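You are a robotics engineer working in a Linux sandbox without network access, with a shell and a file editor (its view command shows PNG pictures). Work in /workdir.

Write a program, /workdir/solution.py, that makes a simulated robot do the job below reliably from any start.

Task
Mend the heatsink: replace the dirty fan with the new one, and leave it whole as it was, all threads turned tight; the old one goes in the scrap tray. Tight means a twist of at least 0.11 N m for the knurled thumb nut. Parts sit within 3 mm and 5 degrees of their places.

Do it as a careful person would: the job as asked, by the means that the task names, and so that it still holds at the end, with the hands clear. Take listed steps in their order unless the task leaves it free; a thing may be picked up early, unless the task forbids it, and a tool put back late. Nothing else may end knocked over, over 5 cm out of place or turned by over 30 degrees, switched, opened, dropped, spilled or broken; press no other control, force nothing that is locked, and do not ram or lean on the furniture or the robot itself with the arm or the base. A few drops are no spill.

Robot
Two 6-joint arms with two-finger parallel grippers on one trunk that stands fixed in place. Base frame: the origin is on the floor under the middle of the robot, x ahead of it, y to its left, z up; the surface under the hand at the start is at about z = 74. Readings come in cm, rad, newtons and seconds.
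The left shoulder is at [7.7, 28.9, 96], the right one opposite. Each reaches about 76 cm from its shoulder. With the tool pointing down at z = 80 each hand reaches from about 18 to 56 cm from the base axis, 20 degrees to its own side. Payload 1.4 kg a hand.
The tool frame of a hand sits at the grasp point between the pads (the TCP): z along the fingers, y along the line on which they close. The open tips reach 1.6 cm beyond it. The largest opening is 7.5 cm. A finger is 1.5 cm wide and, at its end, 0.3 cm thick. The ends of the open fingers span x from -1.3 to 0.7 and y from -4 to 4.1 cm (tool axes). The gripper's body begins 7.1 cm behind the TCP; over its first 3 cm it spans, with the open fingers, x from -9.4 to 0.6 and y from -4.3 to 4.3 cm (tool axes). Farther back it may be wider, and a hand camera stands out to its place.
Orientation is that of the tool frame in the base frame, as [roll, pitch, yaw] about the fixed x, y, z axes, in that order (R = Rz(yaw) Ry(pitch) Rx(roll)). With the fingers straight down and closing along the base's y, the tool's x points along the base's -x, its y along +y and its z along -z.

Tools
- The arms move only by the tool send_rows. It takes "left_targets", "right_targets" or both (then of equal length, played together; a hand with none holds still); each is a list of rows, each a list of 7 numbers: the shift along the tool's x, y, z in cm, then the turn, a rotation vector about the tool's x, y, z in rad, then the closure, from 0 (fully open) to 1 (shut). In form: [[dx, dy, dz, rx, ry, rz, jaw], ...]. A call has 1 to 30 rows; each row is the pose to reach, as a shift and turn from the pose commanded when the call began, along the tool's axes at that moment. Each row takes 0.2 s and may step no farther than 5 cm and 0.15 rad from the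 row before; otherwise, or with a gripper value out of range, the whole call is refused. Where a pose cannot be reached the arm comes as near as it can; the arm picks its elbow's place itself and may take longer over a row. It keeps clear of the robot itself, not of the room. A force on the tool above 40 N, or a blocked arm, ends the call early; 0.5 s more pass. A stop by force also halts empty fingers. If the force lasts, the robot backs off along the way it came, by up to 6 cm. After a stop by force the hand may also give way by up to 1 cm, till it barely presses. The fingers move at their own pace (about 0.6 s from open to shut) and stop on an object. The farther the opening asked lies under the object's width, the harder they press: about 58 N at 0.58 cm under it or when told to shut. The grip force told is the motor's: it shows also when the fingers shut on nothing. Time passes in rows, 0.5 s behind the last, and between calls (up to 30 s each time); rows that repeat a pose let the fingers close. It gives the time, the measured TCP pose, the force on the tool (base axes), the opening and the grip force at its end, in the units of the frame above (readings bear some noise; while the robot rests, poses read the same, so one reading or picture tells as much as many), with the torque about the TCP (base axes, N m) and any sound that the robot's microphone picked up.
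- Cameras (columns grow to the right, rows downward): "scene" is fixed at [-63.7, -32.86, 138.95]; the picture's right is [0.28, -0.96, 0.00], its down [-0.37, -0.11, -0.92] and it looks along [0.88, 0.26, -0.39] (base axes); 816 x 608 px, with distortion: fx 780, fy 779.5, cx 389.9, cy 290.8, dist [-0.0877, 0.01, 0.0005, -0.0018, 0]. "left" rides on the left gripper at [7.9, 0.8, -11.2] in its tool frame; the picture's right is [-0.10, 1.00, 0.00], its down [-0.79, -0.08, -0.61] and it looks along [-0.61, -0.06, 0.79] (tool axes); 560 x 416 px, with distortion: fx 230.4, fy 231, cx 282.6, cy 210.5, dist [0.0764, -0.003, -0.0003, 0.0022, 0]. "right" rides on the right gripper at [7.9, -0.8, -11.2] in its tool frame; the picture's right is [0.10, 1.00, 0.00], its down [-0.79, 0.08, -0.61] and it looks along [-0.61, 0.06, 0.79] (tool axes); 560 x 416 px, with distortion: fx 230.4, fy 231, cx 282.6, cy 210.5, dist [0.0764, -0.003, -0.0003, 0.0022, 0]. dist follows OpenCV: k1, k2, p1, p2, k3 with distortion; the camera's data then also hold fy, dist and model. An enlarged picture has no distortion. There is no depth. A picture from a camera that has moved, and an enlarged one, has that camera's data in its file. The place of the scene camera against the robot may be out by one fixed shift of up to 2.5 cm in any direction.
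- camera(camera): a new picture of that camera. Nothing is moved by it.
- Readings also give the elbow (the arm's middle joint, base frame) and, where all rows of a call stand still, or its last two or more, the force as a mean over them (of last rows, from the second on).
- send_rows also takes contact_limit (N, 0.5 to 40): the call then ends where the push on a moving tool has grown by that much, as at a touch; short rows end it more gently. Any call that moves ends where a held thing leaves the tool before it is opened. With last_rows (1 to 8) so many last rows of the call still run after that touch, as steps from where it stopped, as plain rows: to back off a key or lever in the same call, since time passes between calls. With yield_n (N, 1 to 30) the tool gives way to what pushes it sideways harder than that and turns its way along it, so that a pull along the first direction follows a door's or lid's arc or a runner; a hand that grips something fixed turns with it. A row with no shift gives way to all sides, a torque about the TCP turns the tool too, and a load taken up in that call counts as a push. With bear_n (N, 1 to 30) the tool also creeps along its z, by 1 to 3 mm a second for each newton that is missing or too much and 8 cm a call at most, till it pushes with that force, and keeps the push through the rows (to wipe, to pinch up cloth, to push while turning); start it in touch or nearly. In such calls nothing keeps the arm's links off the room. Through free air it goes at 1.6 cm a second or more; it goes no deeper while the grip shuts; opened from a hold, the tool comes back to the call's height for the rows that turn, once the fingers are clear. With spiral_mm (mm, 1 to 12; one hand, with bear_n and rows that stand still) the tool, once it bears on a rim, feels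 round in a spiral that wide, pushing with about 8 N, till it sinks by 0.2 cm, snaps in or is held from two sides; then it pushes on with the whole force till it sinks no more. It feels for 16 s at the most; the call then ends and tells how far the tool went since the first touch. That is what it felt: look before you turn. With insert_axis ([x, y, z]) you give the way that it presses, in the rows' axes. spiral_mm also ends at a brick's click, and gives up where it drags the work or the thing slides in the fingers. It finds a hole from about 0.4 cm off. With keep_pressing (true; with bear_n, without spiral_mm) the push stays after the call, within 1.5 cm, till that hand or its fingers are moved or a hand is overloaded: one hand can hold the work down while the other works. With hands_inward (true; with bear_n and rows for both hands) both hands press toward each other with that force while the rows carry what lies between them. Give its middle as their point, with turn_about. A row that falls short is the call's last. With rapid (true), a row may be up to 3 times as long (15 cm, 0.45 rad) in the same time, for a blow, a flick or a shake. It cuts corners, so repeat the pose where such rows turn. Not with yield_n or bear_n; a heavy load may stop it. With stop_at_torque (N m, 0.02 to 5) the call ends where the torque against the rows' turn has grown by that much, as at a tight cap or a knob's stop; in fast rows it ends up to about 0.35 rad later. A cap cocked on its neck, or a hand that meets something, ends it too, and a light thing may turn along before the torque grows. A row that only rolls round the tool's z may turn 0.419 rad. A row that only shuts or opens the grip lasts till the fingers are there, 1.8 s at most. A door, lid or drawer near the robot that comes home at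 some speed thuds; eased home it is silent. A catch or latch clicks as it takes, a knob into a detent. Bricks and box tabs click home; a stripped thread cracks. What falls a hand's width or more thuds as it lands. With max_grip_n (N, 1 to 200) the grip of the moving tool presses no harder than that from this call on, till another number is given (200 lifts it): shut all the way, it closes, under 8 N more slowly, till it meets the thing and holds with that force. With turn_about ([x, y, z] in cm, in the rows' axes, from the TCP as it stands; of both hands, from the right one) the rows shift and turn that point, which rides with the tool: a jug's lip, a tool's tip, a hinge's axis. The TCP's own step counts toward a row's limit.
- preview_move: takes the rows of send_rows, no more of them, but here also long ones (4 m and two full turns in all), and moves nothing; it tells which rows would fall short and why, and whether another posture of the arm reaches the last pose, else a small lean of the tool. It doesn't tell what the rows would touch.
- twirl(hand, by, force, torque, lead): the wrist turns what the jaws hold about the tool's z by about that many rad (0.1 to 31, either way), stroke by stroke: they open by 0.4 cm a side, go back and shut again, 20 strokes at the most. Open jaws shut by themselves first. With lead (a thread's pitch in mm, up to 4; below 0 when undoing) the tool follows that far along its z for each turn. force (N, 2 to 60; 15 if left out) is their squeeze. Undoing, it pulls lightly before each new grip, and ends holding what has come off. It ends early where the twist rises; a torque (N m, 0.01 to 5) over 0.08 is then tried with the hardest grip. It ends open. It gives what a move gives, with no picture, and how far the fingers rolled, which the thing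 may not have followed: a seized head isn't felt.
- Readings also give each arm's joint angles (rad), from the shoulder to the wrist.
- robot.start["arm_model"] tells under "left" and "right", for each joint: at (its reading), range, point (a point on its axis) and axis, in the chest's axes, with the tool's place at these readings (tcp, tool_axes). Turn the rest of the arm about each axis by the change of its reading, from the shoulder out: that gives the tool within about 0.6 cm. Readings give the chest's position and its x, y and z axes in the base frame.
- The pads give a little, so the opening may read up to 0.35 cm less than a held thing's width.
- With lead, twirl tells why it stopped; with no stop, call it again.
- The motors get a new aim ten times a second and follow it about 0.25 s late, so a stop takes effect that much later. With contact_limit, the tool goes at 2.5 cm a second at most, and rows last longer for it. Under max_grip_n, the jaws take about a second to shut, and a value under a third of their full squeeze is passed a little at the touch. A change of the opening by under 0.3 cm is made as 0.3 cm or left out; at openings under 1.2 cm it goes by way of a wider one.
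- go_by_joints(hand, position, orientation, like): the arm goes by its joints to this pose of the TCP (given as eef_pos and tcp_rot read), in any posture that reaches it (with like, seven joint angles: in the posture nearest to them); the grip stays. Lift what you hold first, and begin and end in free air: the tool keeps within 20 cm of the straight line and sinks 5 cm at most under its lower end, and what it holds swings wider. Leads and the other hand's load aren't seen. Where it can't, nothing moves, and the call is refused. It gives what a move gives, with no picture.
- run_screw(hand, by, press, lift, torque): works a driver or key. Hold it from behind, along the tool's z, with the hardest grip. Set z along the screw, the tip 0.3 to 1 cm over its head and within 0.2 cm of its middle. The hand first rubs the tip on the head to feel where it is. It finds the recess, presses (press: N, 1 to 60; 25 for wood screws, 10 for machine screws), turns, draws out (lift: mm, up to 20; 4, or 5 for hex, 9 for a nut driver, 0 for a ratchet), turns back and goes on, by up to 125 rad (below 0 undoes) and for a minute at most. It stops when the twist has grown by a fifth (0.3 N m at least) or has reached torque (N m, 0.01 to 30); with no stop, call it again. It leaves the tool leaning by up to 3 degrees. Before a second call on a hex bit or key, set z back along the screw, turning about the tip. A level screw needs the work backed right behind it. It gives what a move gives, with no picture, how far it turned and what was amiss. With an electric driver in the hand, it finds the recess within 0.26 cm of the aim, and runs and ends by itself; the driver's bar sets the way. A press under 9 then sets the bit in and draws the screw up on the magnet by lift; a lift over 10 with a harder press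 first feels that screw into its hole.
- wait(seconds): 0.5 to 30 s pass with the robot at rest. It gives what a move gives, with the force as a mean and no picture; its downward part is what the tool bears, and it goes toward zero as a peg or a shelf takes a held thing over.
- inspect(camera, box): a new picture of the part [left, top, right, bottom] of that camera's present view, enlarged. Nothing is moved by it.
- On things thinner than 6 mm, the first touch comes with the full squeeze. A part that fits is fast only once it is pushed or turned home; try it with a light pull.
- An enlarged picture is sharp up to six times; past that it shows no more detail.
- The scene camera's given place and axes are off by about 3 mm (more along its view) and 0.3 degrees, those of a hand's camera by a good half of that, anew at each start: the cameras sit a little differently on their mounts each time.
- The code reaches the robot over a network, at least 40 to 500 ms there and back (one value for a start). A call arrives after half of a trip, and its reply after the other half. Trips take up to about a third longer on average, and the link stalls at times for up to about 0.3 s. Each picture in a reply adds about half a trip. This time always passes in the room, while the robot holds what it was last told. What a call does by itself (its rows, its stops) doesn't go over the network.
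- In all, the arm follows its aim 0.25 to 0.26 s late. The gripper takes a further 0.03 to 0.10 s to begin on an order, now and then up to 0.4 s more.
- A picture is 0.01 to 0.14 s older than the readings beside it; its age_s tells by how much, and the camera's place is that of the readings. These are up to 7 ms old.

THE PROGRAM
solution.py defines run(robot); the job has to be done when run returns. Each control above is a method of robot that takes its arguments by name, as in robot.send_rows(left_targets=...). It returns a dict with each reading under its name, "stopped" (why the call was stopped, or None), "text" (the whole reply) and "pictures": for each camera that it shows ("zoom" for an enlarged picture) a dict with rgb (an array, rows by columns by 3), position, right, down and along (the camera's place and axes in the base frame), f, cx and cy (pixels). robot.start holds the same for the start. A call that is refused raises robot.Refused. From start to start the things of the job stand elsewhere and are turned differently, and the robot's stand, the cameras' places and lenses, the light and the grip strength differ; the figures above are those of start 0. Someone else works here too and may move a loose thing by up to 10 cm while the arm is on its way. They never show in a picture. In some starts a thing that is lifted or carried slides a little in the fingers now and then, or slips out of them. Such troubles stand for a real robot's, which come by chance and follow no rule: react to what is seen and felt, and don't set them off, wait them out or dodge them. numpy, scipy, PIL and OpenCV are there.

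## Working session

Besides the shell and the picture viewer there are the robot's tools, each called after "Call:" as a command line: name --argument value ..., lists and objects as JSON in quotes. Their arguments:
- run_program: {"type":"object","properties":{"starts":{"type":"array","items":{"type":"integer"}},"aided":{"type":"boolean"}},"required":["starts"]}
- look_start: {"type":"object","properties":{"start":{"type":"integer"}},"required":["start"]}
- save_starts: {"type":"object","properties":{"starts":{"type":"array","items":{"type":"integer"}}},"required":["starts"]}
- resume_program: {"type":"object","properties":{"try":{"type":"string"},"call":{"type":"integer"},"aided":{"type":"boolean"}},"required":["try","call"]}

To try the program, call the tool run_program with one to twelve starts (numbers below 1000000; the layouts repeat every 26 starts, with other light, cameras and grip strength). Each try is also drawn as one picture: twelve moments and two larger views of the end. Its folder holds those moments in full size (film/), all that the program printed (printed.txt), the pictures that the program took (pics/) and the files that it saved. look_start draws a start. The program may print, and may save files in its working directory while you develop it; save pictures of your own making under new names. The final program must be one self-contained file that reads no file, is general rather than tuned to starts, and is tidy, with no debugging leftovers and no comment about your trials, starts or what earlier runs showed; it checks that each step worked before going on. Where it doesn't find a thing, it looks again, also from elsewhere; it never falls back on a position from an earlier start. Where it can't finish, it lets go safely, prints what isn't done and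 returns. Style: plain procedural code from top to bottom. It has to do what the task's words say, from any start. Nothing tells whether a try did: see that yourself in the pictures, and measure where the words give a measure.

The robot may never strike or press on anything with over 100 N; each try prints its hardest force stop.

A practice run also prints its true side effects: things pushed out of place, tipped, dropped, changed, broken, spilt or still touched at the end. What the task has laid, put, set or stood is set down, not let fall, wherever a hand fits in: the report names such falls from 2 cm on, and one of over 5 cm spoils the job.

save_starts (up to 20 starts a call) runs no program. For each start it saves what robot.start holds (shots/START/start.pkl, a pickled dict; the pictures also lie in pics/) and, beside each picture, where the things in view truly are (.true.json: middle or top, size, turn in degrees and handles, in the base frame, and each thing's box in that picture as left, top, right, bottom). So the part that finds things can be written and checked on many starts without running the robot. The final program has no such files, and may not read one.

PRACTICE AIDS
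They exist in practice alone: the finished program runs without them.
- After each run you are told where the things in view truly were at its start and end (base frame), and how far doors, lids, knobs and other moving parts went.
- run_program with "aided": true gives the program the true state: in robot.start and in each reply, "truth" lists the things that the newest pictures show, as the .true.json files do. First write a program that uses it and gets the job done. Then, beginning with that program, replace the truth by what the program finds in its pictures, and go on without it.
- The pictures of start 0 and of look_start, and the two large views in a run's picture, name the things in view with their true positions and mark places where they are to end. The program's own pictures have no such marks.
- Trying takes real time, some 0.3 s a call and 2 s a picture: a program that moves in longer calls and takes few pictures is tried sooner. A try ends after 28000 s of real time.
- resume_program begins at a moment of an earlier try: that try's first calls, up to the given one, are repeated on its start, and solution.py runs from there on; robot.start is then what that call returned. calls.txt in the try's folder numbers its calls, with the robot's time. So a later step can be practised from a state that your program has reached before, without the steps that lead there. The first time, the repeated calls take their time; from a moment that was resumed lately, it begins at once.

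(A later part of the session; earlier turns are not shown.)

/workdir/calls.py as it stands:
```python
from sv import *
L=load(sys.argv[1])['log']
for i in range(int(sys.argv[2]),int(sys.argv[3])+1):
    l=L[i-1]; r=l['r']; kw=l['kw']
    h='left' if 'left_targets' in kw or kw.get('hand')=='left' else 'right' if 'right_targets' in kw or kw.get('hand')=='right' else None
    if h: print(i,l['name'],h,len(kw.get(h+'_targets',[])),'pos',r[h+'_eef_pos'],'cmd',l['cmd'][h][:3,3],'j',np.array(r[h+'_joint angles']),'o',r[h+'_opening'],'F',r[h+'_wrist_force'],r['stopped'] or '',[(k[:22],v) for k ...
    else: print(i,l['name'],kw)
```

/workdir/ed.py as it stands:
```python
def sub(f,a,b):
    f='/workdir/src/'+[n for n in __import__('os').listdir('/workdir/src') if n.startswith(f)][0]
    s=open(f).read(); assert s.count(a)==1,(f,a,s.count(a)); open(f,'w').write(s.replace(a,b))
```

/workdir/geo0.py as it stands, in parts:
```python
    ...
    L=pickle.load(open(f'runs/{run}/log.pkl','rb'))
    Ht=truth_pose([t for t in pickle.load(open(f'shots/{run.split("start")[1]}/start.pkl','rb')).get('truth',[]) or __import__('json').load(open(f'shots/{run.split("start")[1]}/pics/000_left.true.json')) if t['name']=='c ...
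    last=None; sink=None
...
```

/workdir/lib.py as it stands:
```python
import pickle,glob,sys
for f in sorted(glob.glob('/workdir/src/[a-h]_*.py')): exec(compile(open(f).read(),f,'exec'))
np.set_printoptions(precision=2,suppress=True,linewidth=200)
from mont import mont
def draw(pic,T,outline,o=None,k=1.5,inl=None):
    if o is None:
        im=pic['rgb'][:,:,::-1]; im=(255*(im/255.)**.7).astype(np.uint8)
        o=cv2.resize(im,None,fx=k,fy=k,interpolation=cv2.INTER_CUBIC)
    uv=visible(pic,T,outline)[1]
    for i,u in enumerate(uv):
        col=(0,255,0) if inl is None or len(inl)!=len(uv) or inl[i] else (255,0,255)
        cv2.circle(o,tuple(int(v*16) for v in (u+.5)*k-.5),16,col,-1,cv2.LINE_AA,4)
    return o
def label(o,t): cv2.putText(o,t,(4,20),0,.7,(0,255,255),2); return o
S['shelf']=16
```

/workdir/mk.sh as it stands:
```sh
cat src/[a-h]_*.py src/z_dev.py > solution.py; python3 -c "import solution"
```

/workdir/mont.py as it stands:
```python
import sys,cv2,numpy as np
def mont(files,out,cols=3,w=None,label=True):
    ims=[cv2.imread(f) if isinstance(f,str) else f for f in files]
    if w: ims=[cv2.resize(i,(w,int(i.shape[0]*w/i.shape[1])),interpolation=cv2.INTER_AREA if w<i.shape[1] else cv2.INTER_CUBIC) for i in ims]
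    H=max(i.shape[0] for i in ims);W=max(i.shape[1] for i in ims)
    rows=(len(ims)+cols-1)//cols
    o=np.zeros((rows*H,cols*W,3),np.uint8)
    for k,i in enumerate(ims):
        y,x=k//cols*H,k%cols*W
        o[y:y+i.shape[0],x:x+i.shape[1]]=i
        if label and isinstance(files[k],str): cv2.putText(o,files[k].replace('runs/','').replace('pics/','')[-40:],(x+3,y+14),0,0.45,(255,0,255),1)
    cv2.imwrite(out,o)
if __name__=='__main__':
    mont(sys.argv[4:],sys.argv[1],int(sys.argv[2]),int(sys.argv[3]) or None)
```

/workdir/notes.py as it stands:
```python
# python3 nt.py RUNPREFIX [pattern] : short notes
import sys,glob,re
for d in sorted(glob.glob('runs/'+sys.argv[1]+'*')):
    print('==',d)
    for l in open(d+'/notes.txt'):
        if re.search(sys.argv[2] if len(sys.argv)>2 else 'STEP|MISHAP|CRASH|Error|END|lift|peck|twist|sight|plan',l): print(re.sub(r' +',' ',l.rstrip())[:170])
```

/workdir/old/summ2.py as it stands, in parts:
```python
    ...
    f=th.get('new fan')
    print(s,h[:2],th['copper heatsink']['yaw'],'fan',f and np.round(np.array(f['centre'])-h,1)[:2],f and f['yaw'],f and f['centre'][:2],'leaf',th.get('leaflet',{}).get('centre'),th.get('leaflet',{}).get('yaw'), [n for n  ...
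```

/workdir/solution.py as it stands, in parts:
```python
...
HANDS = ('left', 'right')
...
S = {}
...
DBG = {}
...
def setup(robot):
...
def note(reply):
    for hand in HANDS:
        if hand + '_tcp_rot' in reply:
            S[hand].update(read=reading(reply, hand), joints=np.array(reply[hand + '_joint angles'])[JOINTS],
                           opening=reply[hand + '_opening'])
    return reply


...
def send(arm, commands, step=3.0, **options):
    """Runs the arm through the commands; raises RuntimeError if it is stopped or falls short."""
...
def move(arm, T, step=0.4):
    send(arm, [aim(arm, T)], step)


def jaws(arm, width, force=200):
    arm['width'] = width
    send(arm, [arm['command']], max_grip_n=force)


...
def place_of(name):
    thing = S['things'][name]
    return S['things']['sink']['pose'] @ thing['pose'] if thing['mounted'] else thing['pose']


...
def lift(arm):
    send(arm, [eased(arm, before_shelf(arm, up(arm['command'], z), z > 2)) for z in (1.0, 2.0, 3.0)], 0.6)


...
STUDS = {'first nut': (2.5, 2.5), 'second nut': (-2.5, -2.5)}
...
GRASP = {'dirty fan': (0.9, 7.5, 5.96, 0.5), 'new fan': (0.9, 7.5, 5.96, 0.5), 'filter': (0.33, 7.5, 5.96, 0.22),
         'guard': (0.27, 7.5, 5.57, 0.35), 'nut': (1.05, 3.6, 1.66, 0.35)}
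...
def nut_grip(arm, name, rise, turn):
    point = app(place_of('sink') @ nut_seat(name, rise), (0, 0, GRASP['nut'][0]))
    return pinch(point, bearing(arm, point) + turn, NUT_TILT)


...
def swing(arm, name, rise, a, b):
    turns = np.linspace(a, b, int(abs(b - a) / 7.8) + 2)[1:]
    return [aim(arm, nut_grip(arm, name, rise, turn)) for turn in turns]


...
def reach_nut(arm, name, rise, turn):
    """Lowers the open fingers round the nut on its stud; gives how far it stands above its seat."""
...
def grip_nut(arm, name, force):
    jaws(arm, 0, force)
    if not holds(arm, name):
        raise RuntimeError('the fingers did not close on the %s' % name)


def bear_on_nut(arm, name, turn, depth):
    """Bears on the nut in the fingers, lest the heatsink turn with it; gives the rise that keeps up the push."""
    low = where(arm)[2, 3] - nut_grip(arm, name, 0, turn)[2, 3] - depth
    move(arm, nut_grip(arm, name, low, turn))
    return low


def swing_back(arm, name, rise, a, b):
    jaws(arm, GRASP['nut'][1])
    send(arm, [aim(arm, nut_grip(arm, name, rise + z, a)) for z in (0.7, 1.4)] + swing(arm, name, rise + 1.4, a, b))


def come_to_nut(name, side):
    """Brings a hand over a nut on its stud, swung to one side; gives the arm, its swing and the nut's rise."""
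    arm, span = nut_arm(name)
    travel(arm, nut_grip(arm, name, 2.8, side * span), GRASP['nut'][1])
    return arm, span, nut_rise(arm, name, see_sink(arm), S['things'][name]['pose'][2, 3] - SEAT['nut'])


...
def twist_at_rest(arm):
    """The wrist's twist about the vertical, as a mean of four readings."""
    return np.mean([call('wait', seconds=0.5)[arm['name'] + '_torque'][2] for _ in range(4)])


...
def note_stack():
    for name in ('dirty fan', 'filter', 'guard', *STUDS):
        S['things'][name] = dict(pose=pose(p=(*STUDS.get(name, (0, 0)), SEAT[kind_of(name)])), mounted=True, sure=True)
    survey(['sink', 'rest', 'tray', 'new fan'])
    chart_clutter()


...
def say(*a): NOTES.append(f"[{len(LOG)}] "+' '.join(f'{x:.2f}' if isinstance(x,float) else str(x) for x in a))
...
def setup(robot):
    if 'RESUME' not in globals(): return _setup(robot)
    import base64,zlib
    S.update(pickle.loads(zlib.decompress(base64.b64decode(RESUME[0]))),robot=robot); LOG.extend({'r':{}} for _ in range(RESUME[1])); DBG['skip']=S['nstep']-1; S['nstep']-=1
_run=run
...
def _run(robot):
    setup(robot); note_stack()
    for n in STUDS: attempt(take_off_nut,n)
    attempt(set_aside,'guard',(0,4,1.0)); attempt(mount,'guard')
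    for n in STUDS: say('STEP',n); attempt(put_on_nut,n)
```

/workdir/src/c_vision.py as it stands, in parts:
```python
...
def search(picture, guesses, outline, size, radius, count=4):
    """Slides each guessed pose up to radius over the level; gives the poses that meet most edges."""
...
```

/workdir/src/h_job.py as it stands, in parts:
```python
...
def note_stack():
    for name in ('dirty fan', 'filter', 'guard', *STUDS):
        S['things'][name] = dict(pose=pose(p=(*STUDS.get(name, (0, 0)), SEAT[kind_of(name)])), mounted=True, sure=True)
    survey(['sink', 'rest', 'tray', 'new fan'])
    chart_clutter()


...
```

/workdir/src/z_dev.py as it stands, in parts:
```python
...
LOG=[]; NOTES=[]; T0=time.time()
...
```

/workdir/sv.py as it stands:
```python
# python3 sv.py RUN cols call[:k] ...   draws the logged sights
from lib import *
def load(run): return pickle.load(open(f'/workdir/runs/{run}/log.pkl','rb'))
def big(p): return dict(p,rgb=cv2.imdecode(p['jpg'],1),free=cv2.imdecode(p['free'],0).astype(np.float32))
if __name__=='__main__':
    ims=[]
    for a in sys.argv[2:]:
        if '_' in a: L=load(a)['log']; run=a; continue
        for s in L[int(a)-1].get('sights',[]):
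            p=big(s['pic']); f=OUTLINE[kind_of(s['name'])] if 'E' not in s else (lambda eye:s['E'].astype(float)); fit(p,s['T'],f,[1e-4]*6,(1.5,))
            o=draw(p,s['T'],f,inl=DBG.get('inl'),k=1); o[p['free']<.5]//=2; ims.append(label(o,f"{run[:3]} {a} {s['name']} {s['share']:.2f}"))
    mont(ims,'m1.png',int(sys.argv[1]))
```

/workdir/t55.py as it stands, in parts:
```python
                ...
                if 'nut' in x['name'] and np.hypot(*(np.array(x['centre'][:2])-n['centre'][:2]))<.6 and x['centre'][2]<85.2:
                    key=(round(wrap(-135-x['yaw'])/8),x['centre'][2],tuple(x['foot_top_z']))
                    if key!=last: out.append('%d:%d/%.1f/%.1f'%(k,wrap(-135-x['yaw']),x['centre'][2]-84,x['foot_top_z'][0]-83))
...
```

```bash
cd /workdir; cat > t56.py <<'E'
from lib import *
from sv import load
def things(r):
    t=r.get('truth')
    if t is None: return []
    t=t if isinstance(t,list) else t.get('things') or list(t.values())[0]
    return t if isinstance(t,list) else t['things']
for run in sys.argv[1:]:
    D=load(run); L=D['log']; print(run)
    for nm in ('wire guard','dust filter','dirty fan','copper heatsink'):
        last=None; out=[]
        for k,l in enumerate(L):
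            for x in things(l['r']):
                if x['name']==nm and k>300:
                    key=(tuple(x['centre']),x['yaw'],x.get('tilt'),tuple(x.get('foot_top_z',())))
                    if key!=last: out.append('%d:%s'%(k,str(key).replace(' ','')))
                    last=key
        print(' ',nm,len(out),' '.join(out[:1]+out[-9:]))
    print('  keys',{k for l in L for k in l['r']}-set(L[5]['r']))
    for k,l in enumerate(L):
        for key in l['r']:
            if 'sound' in key or 'hear' in key or 'micro' in key: print('  ',k,key,l['r'][key])
E
python3 t56.py 079_start374 079_start378 079_start372; cat rs.py
```

```text
079_start374
  wire guard 23 301:((37.7,-9.6,75.4),-135.0,0,(75.0,75.8)) 968:((45.3,5.7,83.4),-135.0,0,(83.0,83.8)) 981:((45.3,5.7,83.4),-135.0,0,(82.9,83.8)) 993:((45.3,5.7,83.4),-135.0,0,(83.0,83.8)) 1088:((45.3,5.7,83.4),-135.0,0,(82.9,83.8)) 1094:((45.3,5.7,83.4),-135.0,0,(83.0,83.8)) 1107:((45.3,5.7,83.4),-135.0,0,(82.9,83.8)) 1196:((45.3,5.7,83.4),-135.0,0,(83.0,83.8)) 1318:((45.3,5.7,83.4),-135.0,0,(82.9,83.8)) 1324:((45.3,5.7,83.4),-135.0,0,(83.0,83.8))
  dust filter 9 301:((45.2,5.7,82.6),-135.0,0,(82.3,83.0)) 301:((45.2,5.7,82.6),-135.0,0,(82.3,83.0)) 320:((45.2,5.7,82.7),-135.0,0,(82.3,83.0)) 323:((45.2,5.7,82.6),-135.0,0,(82.3,83.0)) 1089:((45.2,5.7,82.6),-135.0,0,(82.2,83.0)) 1094:((45.2,5.7,82.6),-135.0,0,(82.3,83.0)) 1107:((45.2,5.7,82.6),-135.0,0,(82.2,83.0)) 1196:((45.2,5.7,82.6),-135.0,0,(82.3,83.0)) 1318:((45.2,5.7,82.6),-135.0,0,(82.2,83.0)) 1324:((45.2,5.7,82.6),-135.0,0,(82.3,83.0))
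  dirty fan 3 301:((45.2,5.7,81.0),-135.0,0,(79.8,82.3)) 301:((45.2,5.7,81.0),-135.0,0,(79.8,82.3)) 728:((45.3,5.7,81.0),-135.0,0,(79.8,82.3)) 1088:((45.2,5.7,81.0),-135.0,0,(79.8,82.3))
  copper heatsink 3 301:((45.2,5.7,78.9),-135.0,0,(74.0,83.8)) 301:((45.2,5.7,78.9),-135.0,0,(74.0,83.8)) 607:((45.3,5.7,78.9),-135.0,0,(74.0,83.8)) 1107:((45.2,5.7,78.9),-135.0,0,(74.0,83.8))
  keys {'1.74 times; it has an f, cx and cy of its own', '3.87 times; it has an f, cx and cy of its own', '1.78 times; it has an f, cx and cy of its own', "right joints allow a turn about the tool's z of", '1.66 times; it has an f, cx and cy of its own', '2.46 times; it has an f, cx and cy of its own', '2.79 times; it has an f, cx and cy of its own', '2.05 times; it has an f, cx and cy of its own', '1.71 times; it has an f, cx and cy of its own', '1.93 times; it has an f, cx and cy of its own', '1.82 times; it has an f, cx and cy of its own', '1.73 times; it has an f, cx and cy of its own', '3.84 times; it has an f, cx and cy of its own', '2.07 times; it has an f, cx and cy of its own', '2.63 times; it has an f, cx and cy of its own', '1.86 times; it has an f, cx and cy of its own', 'taken', '1.87 times; it has an f, cx and cy of its own', '4.10 times; it has an f, cx and cy of its own', '1.56 times; it has an f, cx and cy of its own', '2.30 times; it has an f, cx and cy of its own', '3.54 times; it has an f, cx and cy of its own', '1.79 times; it has an f, cx and cy of its own', '3.48 times; it has an f, cx and cy of its own', '2.57 times; it has an f, cx and cy of its own', '1.77 times; it has an f, cx and cy of its own', '1.69 times; it has an f, cx and cy of its own', '2.62 times; it has an f, cx and cy of its own', '1.99 times; it has an f, cx and cy of its own', '2.37 times; it has an f, cx and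 cy of its own', '1.70 times; it has an f, cx and cy of its own', '3.19 times; it has an f, cx and cy of its own', '2.34 times; it has an f, cx and cy of its own', '1.80 times; it has an f, cx and cy of its own', '2.04 times; it has an f, cx and cy of its own', '1.67 times; it has an f, cx and cy of its own', '1.76 times; it has an f, cx and cy of its own', '1.85 times; it has an f, cx and cy of its own', '1.65 times; it has an f, cx and cy of its own', '2.11 times; it has an f, cx and cy of its own', '2.77 times; it has an f, cx and cy of its own', '1.81 times; it has an f, cx and cy of its own', '1.91 times; it has an f, cx and cy of its own', '3.14 times; it has an f, cx and cy of its own', '3.26 times; it has an f, cx and cy of its own', '2.40 times; it has an f, cx and cy of its own', '1.84 times; it has an f, cx and cy of its own', '3.45 times; it has an f, cx and cy of its own', '1.88 times; it has an f, cx and cy of its own', '1.92 times; it has an f, cx and cy of its own', '2.03 times; it has an f, cx and cy of its own', '1.68 times; it has an f, cx and cy of its own', '2.43 times; it has an f, cx and cy of its own', '1.89 times; it has an f, cx and cy of its own'}
079_start378
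  wire guard 14 301:((45.3,5.7,83.4),-135.0,0,(83.0,83.8)) 627:((45.3,5.7,83.4),-135.0,0,(83.0,83.8)) 661:((45.3,5.6,83.4),-135.0,0,(83.0,83.8)) 685:((45.3,5.6,83.4),-134.0,0,(83.0,83.8)) 718:((45.3,5.7,83.4),-134.0,0,(83.0,83.8)) 809:((45.3,5.7,83.4),-135.0,0,(83.0,83.8)) 1197:((45.3,5.7,83.4),-135.0,0,(82.9,83.8)) 1208:((45.3,5.7,83.4),-135.0,0,(83.0,83.8)) 1431:((45.3,5.7,83.4),-135.0,0,(82.9,83.8)) 1432:((45.3,5.7,83.4),-135.0,0,(83.0,83.8))
  dust filter 6 301:((45.3,5.7,82.7),-135.0,0,(82.3,83.0)) 301:((45.3,5.7,82.7),-135.0,0,(82.3,83.0)) 303:((45.3,5.7,82.6),-135.0,0,(82.3,83.0)) 592:((45.3,5.6,82.6),-135.0,0,(82.3,83.0)) 718:((45.3,5.7,82.6),-135.0,0,(82.3,83.0)) 720:((45.3,5.6,82.6),-135.0,0,(82.3,83.0)) 743:((45.3,5.7,82.6),-135.0,0,(82.3,83.0))
  dirty fan 3 301:((45.3,5.7,81.0),-135.0,0,(79.8,82.3)) 301:((45.3,5.7,81.0),-135.0,0,(79.8,82.3)) 546:((45.3,5.6,81.0),-135.0,0,(79.8,82.3)) 977:((45.3,5.7,81.0),-135.0,0,(79.8,82.3))
  copper heatsink 3 301:((45.3,5.7,78.9),-135.0,0,(74.0,83.8)) 301:((45.3,5.7,78.9),-135.0,0,(74.0,83.8)) 440:((45.2,5.7,78.9),-135.0,0,(74.0,83.8)) 442:((45.3,5.7,78.9),-135.0,0,(74.0,83.8))
  keys {'2.06 times; it has an f, cx and cy of its own', '1.92 times; it has an f, cx and cy of its own', '1.74 times; it has an f, cx and cy of its own', '2.45 times; it has an f, cx and cy of its own', '2.27 times; it has an f, cx and cy of its own', '1.78 times; it has an f, cx and cy of its own', "right joints allow a turn about the tool's z of", '2.46 times; it has an f, cx and cy of its own', '2.39 times; it has an f, cx and cy of its own', '2.02 times; it has an f, cx and cy of its own', '1.53 times; it has an f, cx and cy of its own', '3.74 times; it has an f, cx and cy of its own', '1.71 times; it has an f, cx and cy of its own', '1.82 times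; it has an f, cx and cy of its own', '1.73 times; it has an f, cx and cy of its own', '2.65 times; it has an f, cx and cy of its own', '3.84 times; it has an f, cx and cy of its own', '1.72 times; it has an f, cx and cy of its own', '2.07 times; it has an f, cx and cy of its own', '3.22 times; it has an f, cx and cy of its own', '3.07 times; it has an f, cx and cy of its own', '3.98 times; it has an f, cx and cy of its own', '2.63 times; it has an f, cx and cy of its own', '1.75 times; it has an f, cx and cy of its own', '1.86 times; it has an f, cx and cy of its own', 'taken', '1.87 times; it has an f, cx and cy of its own', '2.30 times; it has an f, cx and cy of its own', '2.13 times; it has an f, cx and cy of its own', '1.79 times; it has an f, cx and cy of its own', '1.77 times; it has an f, cx and cy of its own', '1.69 times; it has an f, cx and cy of its own', '3.40 times; it has an f, cx and cy of its own', '2.62 times; it has an f, cx and cy of its own', '1.83 times; it has an f, cx and cy of its own', '2.37 times; it has an f, cx and cy of its own', '1.98 times; it has an f, cx and cy of its own', '1.70 times; it has an f, cx and cy of its own', '1.80 times; it has an f, cx and cy of its own', '1.67 times; it has an f, cx and cy of its own', '1.76 times; it has an f, cx and cy of its own', '1.85 times; it has an f, cx and cy of its own', '2.08 times; it has an f, cx and cy of its own', '2.01 times; it has an f, cx and cy of its own', '2.25 times; it has an f, cx and cy of its own', '1.81 times; it has an f, cx and cy of its own', '1.91 times; it has an f, cx and cy of its own', '3.80 times; it has an f, cx and cy of its own', '1.84 times; it has an f, cx and cy of its own', '3.45 times; it has an f, cx and cy of its own', '1.95 times; it has an f, cx and cy of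 its own', '1.88 times; it has an f, cx and cy of its own', '3.41 times; it has an f, cx and cy of its own', '1.68 times; it has an f, cx and cy of its own', '1.89 times; it has an f, cx and cy of its own'}
079_start372
  wire guard 13 301:((34.2,-13.1,77.5),-135.0,0,(77.1,77.9)) 307:((41.9,2.0,84.5),-135.0,0,(84.1,84.9)) 308:((41.8,2.1,84.1),-135.0,0,(83.7,84.5)) 309:((41.9,2.2,84.5),-135.0,0,(84.1,84.9)) 310:((41.9,2.1,84.5),-135.0,0,(84.1,85.0)) 311:((41.8,2.0,84.2),-135.0,0,(83.8,84.6)) 312:((41.8,2.1,83.7),-135.0,0,(83.3,84.1)) 315:((41.8,2.1,83.4),-135.0,0,(83.0,83.8)) 446:((41.7,2.1,83.4),-135.0,0,(83.0,83.8)) 543:((41.8,2.1,83.4),-135.0,0,(83.0,83.8))
  dust filter 3 301:((41.8,2.1,82.6),-135.0,0,(82.3,83.0)) 301:((41.8,2.1,82.6),-135.0,0,(82.3,83.0)) 453:((41.7,2.1,82.6),-135.0,0,(82.3,83.0)) 543:((41.8,2.1,82.6),-135.0,0,(82.3,83.0))
  dirty fan 1 301:((41.7,2.1,81.0),-135.0,0,(79.8,82.3)) 301:((41.7,2.1,81.0),-135.0,0,(79.8,82.3))
  copper heatsink 1 301:((41.7,2.1,78.9),-135.0,0,(74.0,83.8)) 301:((41.7,2.1,78.9),-135.0,0,(74.0,83.8))
  keys {'1.49 times; it has an f, cx and cy of its own', '2.00 times; it has an f, cx and cy of its own', '1.74 times; it has an f, cx and cy of its own', '2.45 times; it has an f, cx and cy of its own', '3.87 times; it has an f, cx and cy of its own', '1.78 times; it has an f, cx and cy of its own', "right joints allow a turn about the tool's z of", '1.66 times; it has an f, cx and cy of its own', '1.53 times; it has an f, cx and cy of its own', '2.02 times; it has an f, cx and cy of its own', '1.50 times; it has an f, cx and cy of its own', '2.79 times; it has an f, cx and cy of its own', '3.31 times; it has an f, cx and cy of its own', '1.64 times; it has an f, cx and cy of its own', '1.51 times; it has an f, cx and cy of its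 own', '1.93 times; it has an f, cx and cy of its own', '1.71 times; it has an f, cx and cy of its own', '1.82 times; it has an f, cx and cy of its own', '1.73 times; it has an f, cx and cy of its own', '1.97 times; it has an f, cx and cy of its own', '1.52 times; it has an f, cx and cy of its own', '1.48 times; it has an f, cx and cy of its own', '1.72 times; it has an f, cx and cy of its own', '1.75 times; it has an f, cx and cy of its own', '1.86 times; it has an f, cx and cy of its own', '1.57 times; it has an f, cx and cy of its own', '2.09 times; it has an f, cx and cy of its own', 'taken', '1.90 times; it has an f, cx and cy of its own', '1.87 times; it has an f, cx and cy of its own', '2.47 times; it has an f, cx and cy of its own', '2.48 times; it has an f, cx and cy of its own', '1.79 times; it has an f, cx and cy of its own', '2.53 times; it has an f, cx and cy of its own', '3.25 times; it has an f, cx and cy of its own', '2.22 times; it has an f, cx and cy of its own', '2.57 times; it has an f, cx and cy of its own', '1.77 times; it has an f, cx and cy of its own', '1.69 times; it has an f, cx and cy of its own', '2.62 times; it has an f, cx and cy of its own', '1.99 times; it has an f, cx and cy of its own', '3.37 times; it has an f, cx and cy of its own', '2.38 times; it has an f, cx and cy of its own', '1.70 times; it has an f, cx and cy of its own', '1.61 times; it has an f, cx and cy of its own', '1.58 times; it has an f, cx and cy of its own', '3.77 times; it has an f, cx and cy of its own', '3.05 times; it has an f, cx and cy of its own', '1.80 times; it has an f, cx and cy of its own', '1.76 times; it has an f, cx and cy of its own', '1.85 times; it has an f, cx and cy of its own', '2.11 times; it has an f, cx and cy of its own', '1.65 times; it has an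 f, cx and cy of its own', '2.29 times; it has an f, cx and cy of its own', '2.01 times; it has an f, cx and cy of its own', '2.23 times; it has an f, cx and cy of its own', '2.61 times; it has an f, cx and cy of its own', '1.81 times; it has an f, cx and cy of its own', '1.59 times; it has an f, cx and cy of its own', '3.14 times; it has an f, cx and cy of its own', '2.83 times; it has an f, cx and cy of its own', '2.03 times; it has an f, cx and cy of its own', '2.36 times; it has an f, cx and cy of its own', '3.64 times; it has an f, cx and cy of its own'}
# python3 rs.py RUN ck [call [code]] : builds solution.py that resumes with that checkpoint's state (call must be a picture or wait)
import sys,pickle,zlib,base64,os,numpy as np
os.system('sh mk.sh')
from sv import *
S.update(pickle.load(open(f'runs/{sys.argv[1]}/ck{sys.argv[2]}.pkl','rb')))
n=sys.argv[3] if len(sys.argv)>3 else sys.argv[2]
if n!=sys.argv[2]:
    L=load(sys.argv[1])['log']
    for l in L[int(sys.argv[2]):int(n)]:
        note(l['r'])
        for h in HANDS:
            if h+'_targets' in l['kw']: S[h]['width']=7.5*(1-l['kw'][h+'_targets'][-1][6])
    for h in HANDS: S[h]['command']=L[int(n)-1]['cmd'][h]
for h in HANDS: S[h].setdefault('way_back',[])
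S['shelf']=SHELF_FRONT+where(S['right'])[0,3]-S['right']['read'][0,3]
if 'clutter' not in S: chart_clutter()
if len(sys.argv)>4: exec(sys.argv[4])
for h in ('left','right'): S[h]['lens']=dict(S[h]['lens'],rgb=np.zeros_like(S[h]['lens']['rgb']))
open('solution.py','a').write('RESUME=(%r,%s)\n'%(base64.b64encode(zlib.compress(pickle.dumps(dict(S)))).decode(),n))
```

```bash
cd /workdir; python3 calls.py 079_start374 640 668 | cut -c1-170; cat > exp.py <<'E'
def nut_at(x,y): return min(STUDS,key=lambda n: np.hypot(*(place_of(n)[:2,3]-[x,y])))
def loosen(name,deg):
    arm,span,rise=come_to_nut(name,-1)
    rise=reach_nut(arm,name,rise,-span)
    grip_nut(arm,name,200)
    send(arm,swing(arm,name,bear_on_nut(arm,name,-span,0.55),-span,min(span,-span+deg)))
    jaws(arm,GRASP['nut'][1]); lift(arm); say('STEP loosened',name,deg)
def feel(name,strokes=2):
    arm,span,rise=come_to_nut(name,1); say('STEP feel',name)
    for _ in range(strokes):
        rise=reach_nut(arm,name,rise,span)
        turn,twists=span-24,[]
        send(arm,swing(arm,name,rise,span,turn))
        idle=twist_at_rest(arm)
        grip_nut(arm,name,200)
        low=bear_on_nut(arm,name,turn,0.25)
        while turn-8>-span:
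            turn-=8
            move(arm,nut_grip(arm,name,low,turn))
            twists.append(twist_at_rest(arm)-idle)
            DBG['step twist'](arm,name,turn,twists[-1])
            if len(twists)>1 and np.mean(twists[-2:])>.16:
                DBG['twist'](idle); jaws(arm,GRASP['nut'][1]); return lift(arm)
        DBG['twist'](idle)
        swing_back(arm,name,rise,turn,span)
def fresh(robot):
    robot.start=dict(robot.start,**pickle.loads(__import__('zlib').decompress(__import__('base64').b64decode(START))))
E
cat > mkexp.py <<'E'
# python3 mkexp.py RUN CALL 'body lines' : resume with a new survey
import sys,pickle,zlib,base64,os
os.system('sh mk.sh')
from sv import *
D=load(sys.argv[1]); st=D['start']; L=D['log']; n=int(sys.argv[2])
class R: pass
r=R(); r.start=st; setup(r)
for l in L[:n]:
    note(l['r'])
    for h in HANDS:
        if h+'_targets' in l['kw']: S[h]['width']=7.5*(1-l['kw'][h+'_targets'][-1][6])
for h in HANDS:
    S[h]['command']=L[n-1]['cmd'][h]; S[h]['lens']=dict(S[h]['lens'],rgb=np.zeros_like(S[h]['lens']['rgb']))
del S['robot']
s=open('exp.py').read().split('def fresh')[0]
s+='STATE=%r\n'%base64.b64encode(zlib.compress(pickle.dumps(dict(S)))).decode()
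s+='''def _run(robot):
    S.update(pickle.loads(__import__('zlib').decompress(__import__('base64').b64decode(STATE))),robot=robot)
    for h in HANDS:
        if S[h]['command'][2,3]<92: lift(S[h]); lift(S[h]); lift(S[h])
    note_stack()
'''+''.join('    '+l.strip()+'\n' for l in sys.argv[3].split(';'))
open('solution.py','a').write(s)
E
```

```text
640 send_rows left 1 pos [45.27, 2.45, 85.62] cmd [45.26  2.52 85.63] j [0.59 0.92 0.   0.96 1.25 1.76 1.47] o 1.7 F [-4.0, 1.9, 0.2]  
641 send_rows left 23 pos [45.38, 2.59, 85.61] cmd [45.26  2.52 85.63] j [ 0.61  0.91  0.    0.98  1.23  1.31 -1.45] o 1.7 F [4.9, -4.0, 1.7]  
642 send_rows left 1 pos [45.27, 2.49, 85.55] cmd [45.2   2.47 85.66] j [ 0.61  0.91  0.    0.98  1.23  1.31 -1.46] o 3.59 F [1.5, -1.4, -0.5]  
643 send_rows left 24 pos [45.06, 1.95, 87.41] cmd [45.2   2.47 85.66] j [0.59 0.91 0.   0.91 1.31 1.75 1.47] o 3.59 F [5.8, -5.0, 1.2]  
644 send_rows left 5 pos [45.07, 2.07, 86.27] cmd [45.1   2.29 87.2 ] j [0.59 0.92 0.   0.95 1.26 1.75 1.47] o 3.59 F [0.1, 0.0, 0.4]  
645 inspect {'camera': 'left', 'box': [201, 0, 435, 245]}
646 send_rows left 2 pos [45.07, 2.31, 85.62] cmd [45.1   2.29 85.9 ] j [0.59 0.92 0.   0.97 1.24 1.75 1.47] o 3.59 F [0.3, -0.6, 0.3]  
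647 send_rows left 2 pos [45.24, 2.36, 85.73] cmd [45.19  2.55 85.49] j [0.59 0.92 0.   0.96 1.25 1.75 1.47] o 3.59 F [-2.1, 1.4, -1.4]  
648 send_rows left 1 pos [45.28, 2.42, 85.65] cmd [45.28  2.62 85.61] j [0.59 0.93 0.   0.95 1.26 1.76 1.47] o 1.7 F [3.2, -2.4, 1.8]  
649 send_rows left 22 pos [45.24, 2.39, 85.51] cmd [45.28  2.62 85.61] j [ 0.61  0.92  0.    0.98  1.24  1.31 -1.46] o 1.7 F [-1.8, 1.4, 0.0]  
650 send_rows left 1 pos [45.25, 2.47, 85.59] cmd [45.21  2.49 85.63] j [ 0.61  0.92  0.    0.97  1.24  1.31 -1.46] o 3.59 F [-2.8, 1.4, -0.3]  
651 send_rows left 24 pos [45.05, 2.04, 87.29] cmd [45.21  2.49 85.63] j [0.59 0.91 0.   0.92 1.29 1.76 1.47] o 3.59 F [5.3, -2.8, 0.9]  
652 send_rows left 5 pos [44.92, 2.16, 86.14] cmd [45.1   2.3  87.18] j [0.59 0.91 0.   0.96 1.26 1.75 1.47] o 3.59 F [-0.2, 1.2, 1.1]  
653 inspect {'camera': 'left', 'box': [198, 0, 432, 247]}
654 send_rows left 2 pos [45.1, 2.33, 85.74] cmd [45.1   2.29 85.88] j [0.59 0.92 0.   0.96 1.26 1.75 1.47] o 3.59 F [-1.7, 1.1, -1.0]  
655 send_rows left 1 pos [45.29, 2.41, 85.59] cmd [45.32  2.49 85.59] j [0.59 0.92 0.   0.96 1.25 1.76 1.48] o 1.7 F [0.2, 0.0, -0.6]  
656 send_rows left 23 pos [45.26, 2.61, 85.52] cmd [45.32  2.49 85.59] j [ 0.61  0.92  0.    0.97  1.24  1.31 -1.46] o 1.7 F [-10.0, 5.1, -0.4]  
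657 send_rows left 1 pos [45.34, 2.52, 85.45] cmd [45.22  2.49 85.65] j [ 0.61  0.91  0.    0.98  1.23  1.31 -1.46] o 3.59 F [1.9, -1.4, 0.0]  
658 send_rows left 24 pos [45.05, 2.12, 87.27] cmd [45.22  2.49 85.65] j [0.59 0.9  0.   0.93 1.29 1.75 1.47] o 3.59 F [-2.9, 2.6, -0.2]  
659 send_rows left 5 pos [45.01, 2.12, 86.22] cmd [45.1   2.3  87.17] j [0.59 0.91 0.   0.96 1.25 1.75 1.47] o 3.59 F [-5.1, 3.7, -0.9]  
660 inspect {'camera': 'left', 'box': [200, 0, 435, 246]}
661 send_rows left 2 pos [45.11, 2.22, 85.73] cmd [45.1   2.3  85.87] j [0.59 0.93 0.   0.95 1.26 1.76 1.47] o 3.59 F [0.4, -1.9, 1.4]  
662 send_rows left 2 pos [45.13, 2.55, 85.52] cmd [45.24  2.51 85.51] j [0.58 0.93 0.   0.96 1.26 1.76 1.47] o 3.59 F [0.6, -0.8, -0.5]  
663 send_rows left 2 pos [45.2, 2.44, 85.63] cmd [45.3   2.66 85.55] j [0.59 0.93 0.   0.95 1.26 1.76 1.47] o 3.59 F [-2.4, 0.8, -0.1]  
664 send_rows left 4 pos [45.02, 2.37, 85.49] cmd [45.33  2.54 85.75] j [0.59 0.9  0.   1.   1.15 1.73 1.05] o 3.59 F [-3.6, 3.1, -0.4]  
665 wait {'seconds': 0.5}
666 wait {'seconds': 0.5}
667 wait {'seconds': 0.5}
668 wait {'seconds': 0.5}
```

```bash
cd /workdir; python3 mkexp.py 079_start374 668 "A=nut_at(45.3,9.2); B=nut_at(45.3,2.1); loosen(A,120); feel(B); feel(A); feel(B)"; python3 -c "import solution"
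```

```text
(no output)
```

Call:
resume_program --try "079_start374" --call 668 --aided true

```text
start 374: the program ran to its end; ended at 1585 s after 289 calls; force stops 0; side effects: none; picture: runs/080_start374/film.png
truly, at the start (base frame, cm): new fan middle [30.5, 0.9, 75.2], turned 121.0 degrees; dust filter middle [45.3, 5.7, 82.6], turned -135.0 degrees; wire guard middle [45.3, 5.7, 83.4], turned -135.0 degrees; knurled thumb nut middle [45.3, 9.2, 84.1], turned -135.0 degrees; knurled thumb nut middle [45.3, 2.1, 84.1], turned -135.0 degrees; dirty fan middle [45.3, 5.7, 81.0], turned -135.0 degrees; cool scrap top [56.9, 20.2, 74.4], turned -135.0 degrees; brown parts box lid flap middle [27.6, -17.0, 74.1], turned to 0.0 degrees (shut 90.0, open 0.0); ribbed parts rest middle [40.7, -12.4, 74.6], turned -135.0 degrees; brown parts box left lid wing middle [13.7, -15.8, 74.1], turned to 0.0 degrees (shut 90.0, open 0.0); brown parts box lid middle [21.0, -23.5, 74.1], turned to 0.0 degrees (shut 90.0, open 0.0); copper heatsink middle [45.3, 5.7, 78.9], turned -135.0 degrees; brown parts box right lid wing middle [28.8, -30.8, 74.1], turned to 0.0 degrees (shut 90.0, open 0.0); brown parts box back wall middle [14.2, -30.4, 74.1], turned to -0.0 degrees (shut 90.0, open 0.0); scrap tray middle [56.9, 20.2, 75.7], turned -135.0 degrees; brown parts box right back ear middle [22.4, -38.7, 74.1], turned to 0.0 degrees (shut 90.0, open 0.0)
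truly, at the end (base frame, cm): new fan middle [30.5, 0.9, 75.2], turned 121.0 degrees; dust filter middle [45.2, 5.7, 82.6], turned -135.0 degrees; wire guard middle [45.3, 5.7, 83.4], turned -135.0 degrees; knurled thumb nut middle [45.2, 9.2, 84.1], turned -138.0 degrees; knurled thumb nut middle [45.3, 2.1, 84.1], turned 112.0 degrees; dirty fan middle [45.3, 5.7, 81.0], turned -135.0 degrees; cool scrap top [56.9, 20.2, 74.4], turned -135.0 degrees; copper heatsink middle [45.3, 5.7, 78.9], turned -135.0 degrees; ribbed parts rest middle [40.7, -12.4, 74.6], turned -135.0 degrees; scrap tray middle [56.9, 20.2, 75.7], turned -135.0 degrees; brown parts box right back ear middle [22.4, -38.7, 74.1], turned to 0.0 degrees (shut 90.0, open 0.0); brown parts box right lid wing middle [28.8, -30.8, 74.1], turned to 0.0 degrees (shut 90.0, open 0.0); brown parts box lid flap middle [27.6, -17.0, 74.1], turned to 0.0 degrees (shut 90.0, open 0.0); brown parts box lid middle [21.0, -23.5, 74.1], turned to 0.0 degrees (shut 90.0, open 0.0); leaflet middle [30.7, -61.1, 87.3], turned -135.0 degrees; brown parts box back wall middle [14.2, -30.4, 74.1], turned to -0.0 degrees (shut 90.0, open 0.0)
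truly, parts that move: brown parts box lid flap turns from 90 (shut) to 0 (open) degrees: 0 at the start, 0 to 0 on the way, 0 at the end; brown parts box left lid wing turns from 90 (shut) to 0 (open) degrees: 0 at the start, 0 to 0 on the way, 0 at the end; brown parts box lid turns from 90 (shut) to 0 (open) degrees: 0 at the start, 0 to 0 on the way, 0 at the end; brown parts box right lid wing turns from 90 (shut) to 0 (open) degrees: 0 at the start, 0 to 0 on the way, 0 at the end; brown parts box back wall turns from 90 (shut) to 0 (open) degrees: -0 at the start, -0 to -0 on the way, -0 at the end; brown parts box right back ear turns from 90 (shut) to 0 (open) degrees: 0 at the start, 0 to 0 on the way, 0 at the end; brown parts box right side turns from 90 (shut) to 0 (open) degrees: 0 at the start, 0 to 0 on the way, 0 at the end
```

```bash
cd /workdir; python3 notes.py 080 'twist|STEP|MISHAP|CRASH'
```

```text
== runs/080_start374
[41] STEP loosened first nut 120
[44] STEP feel second nut
[119] twist 0.03 -1s@-34 3s -2s 2s 0s@-2 1s 0s 1s 2s@29 3s 20s@39 22s@40
[124] STEP feel first nut
[212] twist 0.00 2s@-92 4s 1s 3s 3s@-61 3s 1s 5s 6s@-30 10s@-22 10s@-17 14s@-10 15s@-3 17s@3
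[217] STEP feel second nut
[287] twist 0.03 0s@45 2s 3s 3s 3s@76 4s 2s 5s 3s@107 10s@113 29s@113
```

```bash
cd /workdir; python3 mkexp.py 079_start374 668 "A=nut_at(45.3,9.2); B=nut_at(45.3,2.1); loosen(A,200); loosen(A,200); loosen(A,200); loosen(A,200); feel(B); feel(B); feel(B); feel(B); feel(B); feel(B); feel(B); feel(B)"; python3 -c "import solution"
```

```text
(no output)
```

Call:
resume_program --try "079_start374" --call 668 --aided true

```text
start 374: the program ran to its end; ended at 1855 s after 514 calls; force stops 0; side effects: none; picture: runs/081_start374/film.png
truly, at the start (base frame, cm): new fan middle [30.5, 0.9, 75.2], turned 121.0 degrees; dust filter middle [45.3, 5.7, 82.6], turned -135.0 degrees; wire guard middle [45.3, 5.7, 83.4], turned -135.0 degrees; knurled thumb nut middle [45.3, 9.2, 84.1], turned -135.0 degrees; knurled thumb nut middle [45.3, 2.1, 84.1], turned -135.0 degrees; dirty fan middle [45.3, 5.7, 81.0], turned -135.0 degrees; cool scrap top [56.9, 20.2, 74.4], turned -135.0 degrees; brown parts box lid flap middle [27.6, -17.0, 74.1], turned to 0.0 degrees (shut 90.0, open 0.0); ribbed parts rest middle [40.7, -12.4, 74.6], turned -135.0 degrees; brown parts box left lid wing middle [13.7, -15.8, 74.1], turned to 0.0 degrees (shut 90.0, open 0.0); brown parts box lid middle [21.0, -23.5, 74.1], turned to 0.0 degrees (shut 90.0, open 0.0); copper heatsink middle [45.3, 5.7, 78.9], turned -135.0 degrees; brown parts box right lid wing middle [28.8, -30.8, 74.1], turned to 0.0 degrees (shut 90.0, open 0.0); brown parts box back wall middle [14.2, -30.4, 74.1], turned to -0.0 degrees (shut 90.0, open 0.0); scrap tray middle [56.9, 20.2, 75.7], turned -135.0 degrees; brown parts box right back ear middle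 [22.4, -38.7, 74.1], turned to 0.0 degrees (shut 90.0, open 0.0)
truly, at the end (base frame, cm): new fan middle [30.5, 0.9, 75.2], turned 121.0 degrees; dust filter middle [45.2, 5.7, 82.6], turned -135.0 degrees; wire guard middle [45.3, 5.7, 83.4], turned -135.0 degrees; knurled thumb nut middle [45.2, 9.2, 84.3], turned -79.0 degrees; knurled thumb nut middle [45.3, 2.1, 84.1], turned 4.0 degrees; dirty fan middle [45.3, 5.7, 81.0], turned -135.0 degrees; cool scrap top [56.9, 20.2, 74.4], turned -135.0 degrees; copper heatsink middle [45.3, 5.7, 78.9], turned -135.0 degrees; ribbed parts rest middle [40.7, -12.4, 74.6], turned -135.0 degrees; scrap tray middle [56.9, 20.2, 75.7], turned -135.0 degrees; brown parts box right back ear middle [22.4, -38.7, 74.1], turned to 0.0 degrees (shut 90.0, open 0.0); brown parts box right lid wing middle [28.8, -30.8, 74.1], turned to 0.0 degrees (shut 90.0, open 0.0); brown parts box lid flap middle [27.6, -17.0, 74.1], turned to 0.0 degrees (shut 90.0, open 0.0); brown parts box lid middle [21.0, -23.5, 74.1], turned to 0.0 degrees (shut 90.0, open 0.0); leaflet middle [30.7, -61.1, 87.3], turned -135.0 degrees; brown parts box back wall middle [14.2, -30.4, 74.1], turned to -0.0 degrees (shut 90.0, open 0.0)
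truly, parts that move: brown parts box lid flap turns from 90 (shut) to 0 (open) degrees: 0 at the start, 0 to 0 on the way, 0 at the end; brown parts box left lid wing turns from 90 (shut) to 0 (open) degrees: 0 at the start, 0 to 0 on the way, 0 at the end; brown parts box lid turns from 90 (shut) to 0 (open) degrees: 0 at the start, 0 to 0 on the way, 0 at the end; brown parts box right lid wing turns from 90 (shut) to 0 (open) degrees: 0 at the start, 0 to 0 on the way, 0 at the end; brown parts box back wall turns from 90 (shut) to 0 (open) degrees: -0 at the start, -0 to -0 on the way, -0 at the end; brown parts box right back ear turns from 90 (shut) to 0 (open) degrees: 0 at the start, 0 to 0 on the way, 0 at the end; brown parts box right side turns from 90 (shut) to 0 (open) degrees: 0 at the start, 0 to 0 on the way, 0 at the end
```

```bash
cd /workdir; python3 notes.py 081 'twist|STEP|MISHAP|CRASH'
```

```text
== runs/081_start374
[41] STEP loosened first nut 200
[53] STEP loosened first nut 200
[65] STEP loosened first nut 200
[78] STEP loosened first nut 200
[81] STEP feel second nut
[174] twist 0.02 9s@-34 15s@-26 4 3 3@-1 4 4 4s 3s@31 3s 6s 19s@50 9s@50 18s@50 23s@50
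[179] STEP feel second nut
[259] twist 0.03 -2s@53 -2s 2s 0s 3s@85 3s 3s 0s 2s@116 4s 3s 25s@134 19s@134
[264] STEP feel second nut
[286] twist 0.02 7s@132 28s@132
[291] STEP feel second nut
[371] twist 0.01 4s@134 5s 3s 5s 6s@164 2s 6s 5s 5s@-165 5s 5s 12s@-143 29s@-143
[376] STEP feel second nut
[404] twist 0.02 13s@-147 17s@-147 30s@-147
[409] STEP feel second nut
[431] twist 0.02 30s@-147 20s@-147
[436] STEP feel second nut
[484] twist 0.01 7@-155 8 10@-139 8@-131 9s@-130 34s@-130
[489] STEP feel second nut
[512] twist 0.02 20s@-131 28s@-131
```

```bash
cd /workdir; cat > t57.py <<'E'
from sv import *
import os,collections
for run in ['068_start342','068_start343','072_start373','078_start377','078_start378','079_start374','081_start374']:
    L=load(run)['log']; C=collections.Counter(k for l in L for k in l['r'] if 'times;' not in k)
    print(run,{k:v for k,v in C.items() if v<20})
    for i,l in enumerate(L):
        for k in l['r']:
            if C[k] and C[k]<20 and 'allow' not in k and k!='stopped': print('   ',i+1,k,str(l['r'][k])[:80])
E
python3 t57.py | cut -c1-260 | head -60; head -5 runs/081_start374/calls.txt; grep -il -E "crack|thud|click" runs/*/calls.txt runs/*/printed.txt | head
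```

```text
068_start342 {'taken': 6, 'stopped in row 10 (right hand)': 1}
    8 taken 
    10 taken 
    12 taken 
    16 taken 
    18 taken 
    20 taken 
    710 stopped in row 10 (right hand) the held thing left the tool; the commanded pose is now the measured one
068_start343 {'taken': 6, 'stopped in row 5 (right hand)': 1, 'stopped in row 18 (left hand)': 1}
    8 taken 
    10 taken 
    12 taken 
    16 taken 
    18 taken 
    20 taken 
    446 stopped in row 5 (right hand) the held thing left the tool; the commanded pose is now the measured one
    698 stopped in row 18 (left hand) the held thing left the tool; the commanded pose is now the measured one
072_start373 {'taken': 6, 'stopped in row 21 (right hand)': 1}
    8 taken 
    10 taken 
    12 taken 
    16 taken 
    18 taken 
    20 taken 
    272 stopped in row 21 (right hand) the held thing left the tool; the commanded pose is now the measured one
078_start377 {'taken': 6, 'stopped in row 14 (right hand)': 1, 'stopped in row 11 (right hand)': 1, 'stopped in row 7 (right hand)': 1, 'stopped in row 9 (right hand)': 1}
    8 taken 
    10 taken 
    12 taken 
    16 taken 
    18 taken 
    20 taken 
    500 stopped in row 14 (right hand) the force on the tool passed its limit at 40 N (the readings are from after the 
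    582 stopped in row 11 (right hand) the force on the tool passed its limit at 46 N (the readings are from after the 
    598 stopped in row 7 (right hand) the force on the tool passed its limit at 45 N (the readings are from after the 
    603 stopped in row 9 (right hand) the force on the tool passed its limit at 43 N (the readings are from after the 
078_start378 {"right joints allow a turn about the tool's z of": 6, 'taken': 6, 'stopped in row 18 (left hand)': 1}
    8 taken 
    10 taken 
    12 taken 
    16 taken 
    18 taken 
    20 taken 
    633 stopped in row 18 (left hand) the held thing left the tool; the commanded pose is now the measured one
079_start374 {"right joints allow a turn about the tool's z of": 6, 'taken': 6}
    8 taken 
    10 taken 
    12 taken 
    16 taken 
    18 taken 
    20 taken 
081_start374 {'taken': 6, "right joints allow a turn about the tool's z of": 5}
    8 taken 
    10 taken 
    12 taken 
    18 taken 
    20 taken 
    22 taken 
1 0.9 s send_rows
2 1.7 s go_by_joints
3 6.9 s send_rows
4 7.7 s send_rows
5 8.5 s go_by_joints
```

```bash
cd /workdir; python3 - <<'E'
from ed import sub
sub('z',"""cmd={h:S[h]['command'] for h in HANDS})); return r""","""cmd={h:S[h]['command'] for h in HANDS}))
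    for l in r.get('text','').split('\\n'):
        if __import__('re').search('sound|hear|crack|click|thud|micro|snap',l,2): say('SOUND',l[:200])
    if len(LOG)==3: say('TEXT',r['text'])
    return r""")
E
python3 mkexp.py 079_start374 668 "A=nut_at(45.3,9.2); B=nut_at(45.3,2.1); feel(B,1); say('TEXT',call('wait',seconds=.5)['text'])"; python3 -c "import solution"
```

```text
(no output)
```

Call:
resume_program --try "079_start374" --call 668 --aided true

```text
start 374: the program ran to its end; ended at 1347 s after 58 calls; force stops 0; side effects: none; picture: runs/082_start374/film.png
truly, at the start (base frame, cm): new fan middle [30.5, 0.9, 75.2], turned 121.0 degrees; dust filter middle [45.3, 5.7, 82.6], turned -135.0 degrees; wire guard middle [45.3, 5.7, 83.4], turned -135.0 degrees; knurled thumb nut middle [45.3, 9.2, 84.1], turned -135.0 degrees; knurled thumb nut middle [45.3, 2.1, 84.1], turned -135.0 degrees; dirty fan middle [45.3, 5.7, 81.0], turned -135.0 degrees; cool scrap top [56.9, 20.2, 74.4], turned -135.0 degrees; brown parts box lid flap middle [27.6, -17.0, 74.1], turned to 0.0 degrees (shut 90.0, open 0.0); ribbed parts rest middle [40.7, -12.4, 74.6], turned -135.0 degrees; brown parts box left lid wing middle [13.7, -15.8, 74.1], turned to 0.0 degrees (shut 90.0, open 0.0); brown parts box lid middle [21.0, -23.5, 74.1], turned to 0.0 degrees (shut 90.0, open 0.0); copper heatsink middle [45.3, 5.7, 78.9], turned -135.0 degrees; brown parts box right lid wing middle [28.8, -30.8, 74.1], turned to 0.0 degrees (shut 90.0, open 0.0); brown parts box back wall middle [14.2, -30.4, 74.1], turned to -0.0 degrees (shut 90.0, open 0.0); scrap tray middle [56.9, 20.2, 75.7], turned -135.0 degrees; brown parts box right back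 ear middle [22.4, -38.7, 74.1], turned to 0.0 degrees (shut 90.0, open 0.0)
truly, at the end (base frame, cm): new fan middle [30.5, 0.9, 75.2], turned 121.0 degrees; dust filter middle [45.2, 5.7, 82.6], turned -135.0 degrees; wire guard middle [45.3, 5.7, 83.4], turned -135.0 degrees; knurled thumb nut middle [45.2, 9.2, 84.1], turned -154.0 degrees; knurled thumb nut middle [45.3, 2.1, 84.1], turned -106.0 degrees; dirty fan middle [45.2, 5.7, 81.0], turned -135.0 degrees; cool scrap top [56.9, 20.2, 74.4], turned -135.0 degrees; copper heatsink middle [45.3, 5.7, 78.9], turned -135.0 degrees; ribbed parts rest middle [40.7, -12.4, 74.6], turned -135.0 degrees; scrap tray middle [56.9, 20.2, 75.7], turned -135.0 degrees; brown parts box right lid wing middle [28.8, -30.8, 74.1], turned to 0.0 degrees (shut 90.0, open 0.0); brown parts box right back ear middle [22.4, -38.7, 74.1], turned to 0.0 degrees (shut 90.0, open 0.0); brown parts box lid flap middle [27.6, -17.0, 74.1], turned to 0.0 degrees (shut 90.0, open 0.0); leaflet middle [30.7, -61.1, 87.3], turned -135.0 degrees; brown parts box lid middle [21.0, -23.5, 74.1], turned to 0.0 degrees (shut 90.0, open 0.0); brown parts box back wall middle [14.2, -30.4, 74.1], turned to -0.0 degrees (shut 90.0, open 0.0)
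truly, parts that move: brown parts box lid flap turns from 90 (shut) to 0 (open) degrees: 0 at the start, 0 to 0 on the way, 0 at the end; brown parts box left lid wing turns from 90 (shut) to 0 (open) degrees: 0 at the start, 0 to 0 on the way, 0 at the end; brown parts box lid turns from 90 (shut) to 0 (open) degrees: 0 at the start, 0 to 0 on the way, 0 at the end; brown parts box right lid wing turns from 90 (shut) to 0 (open) degrees: 0 at the start, 0 to 0 on the way, 0 at the end; brown parts box back wall turns from 90 (shut) to 0 (open) degrees: -0 at the start, -0 to -0 on the way, -0 at the end; brown parts box right back ear turns from 90 (shut) to 0 (open) degrees: 0 at the start, 0 to 0 on the way, 0 at the end; brown parts box right side turns from 90 (shut) to 0 (open) degrees: 0 at the start, 0 to 0 on the way, 0 at the end
```

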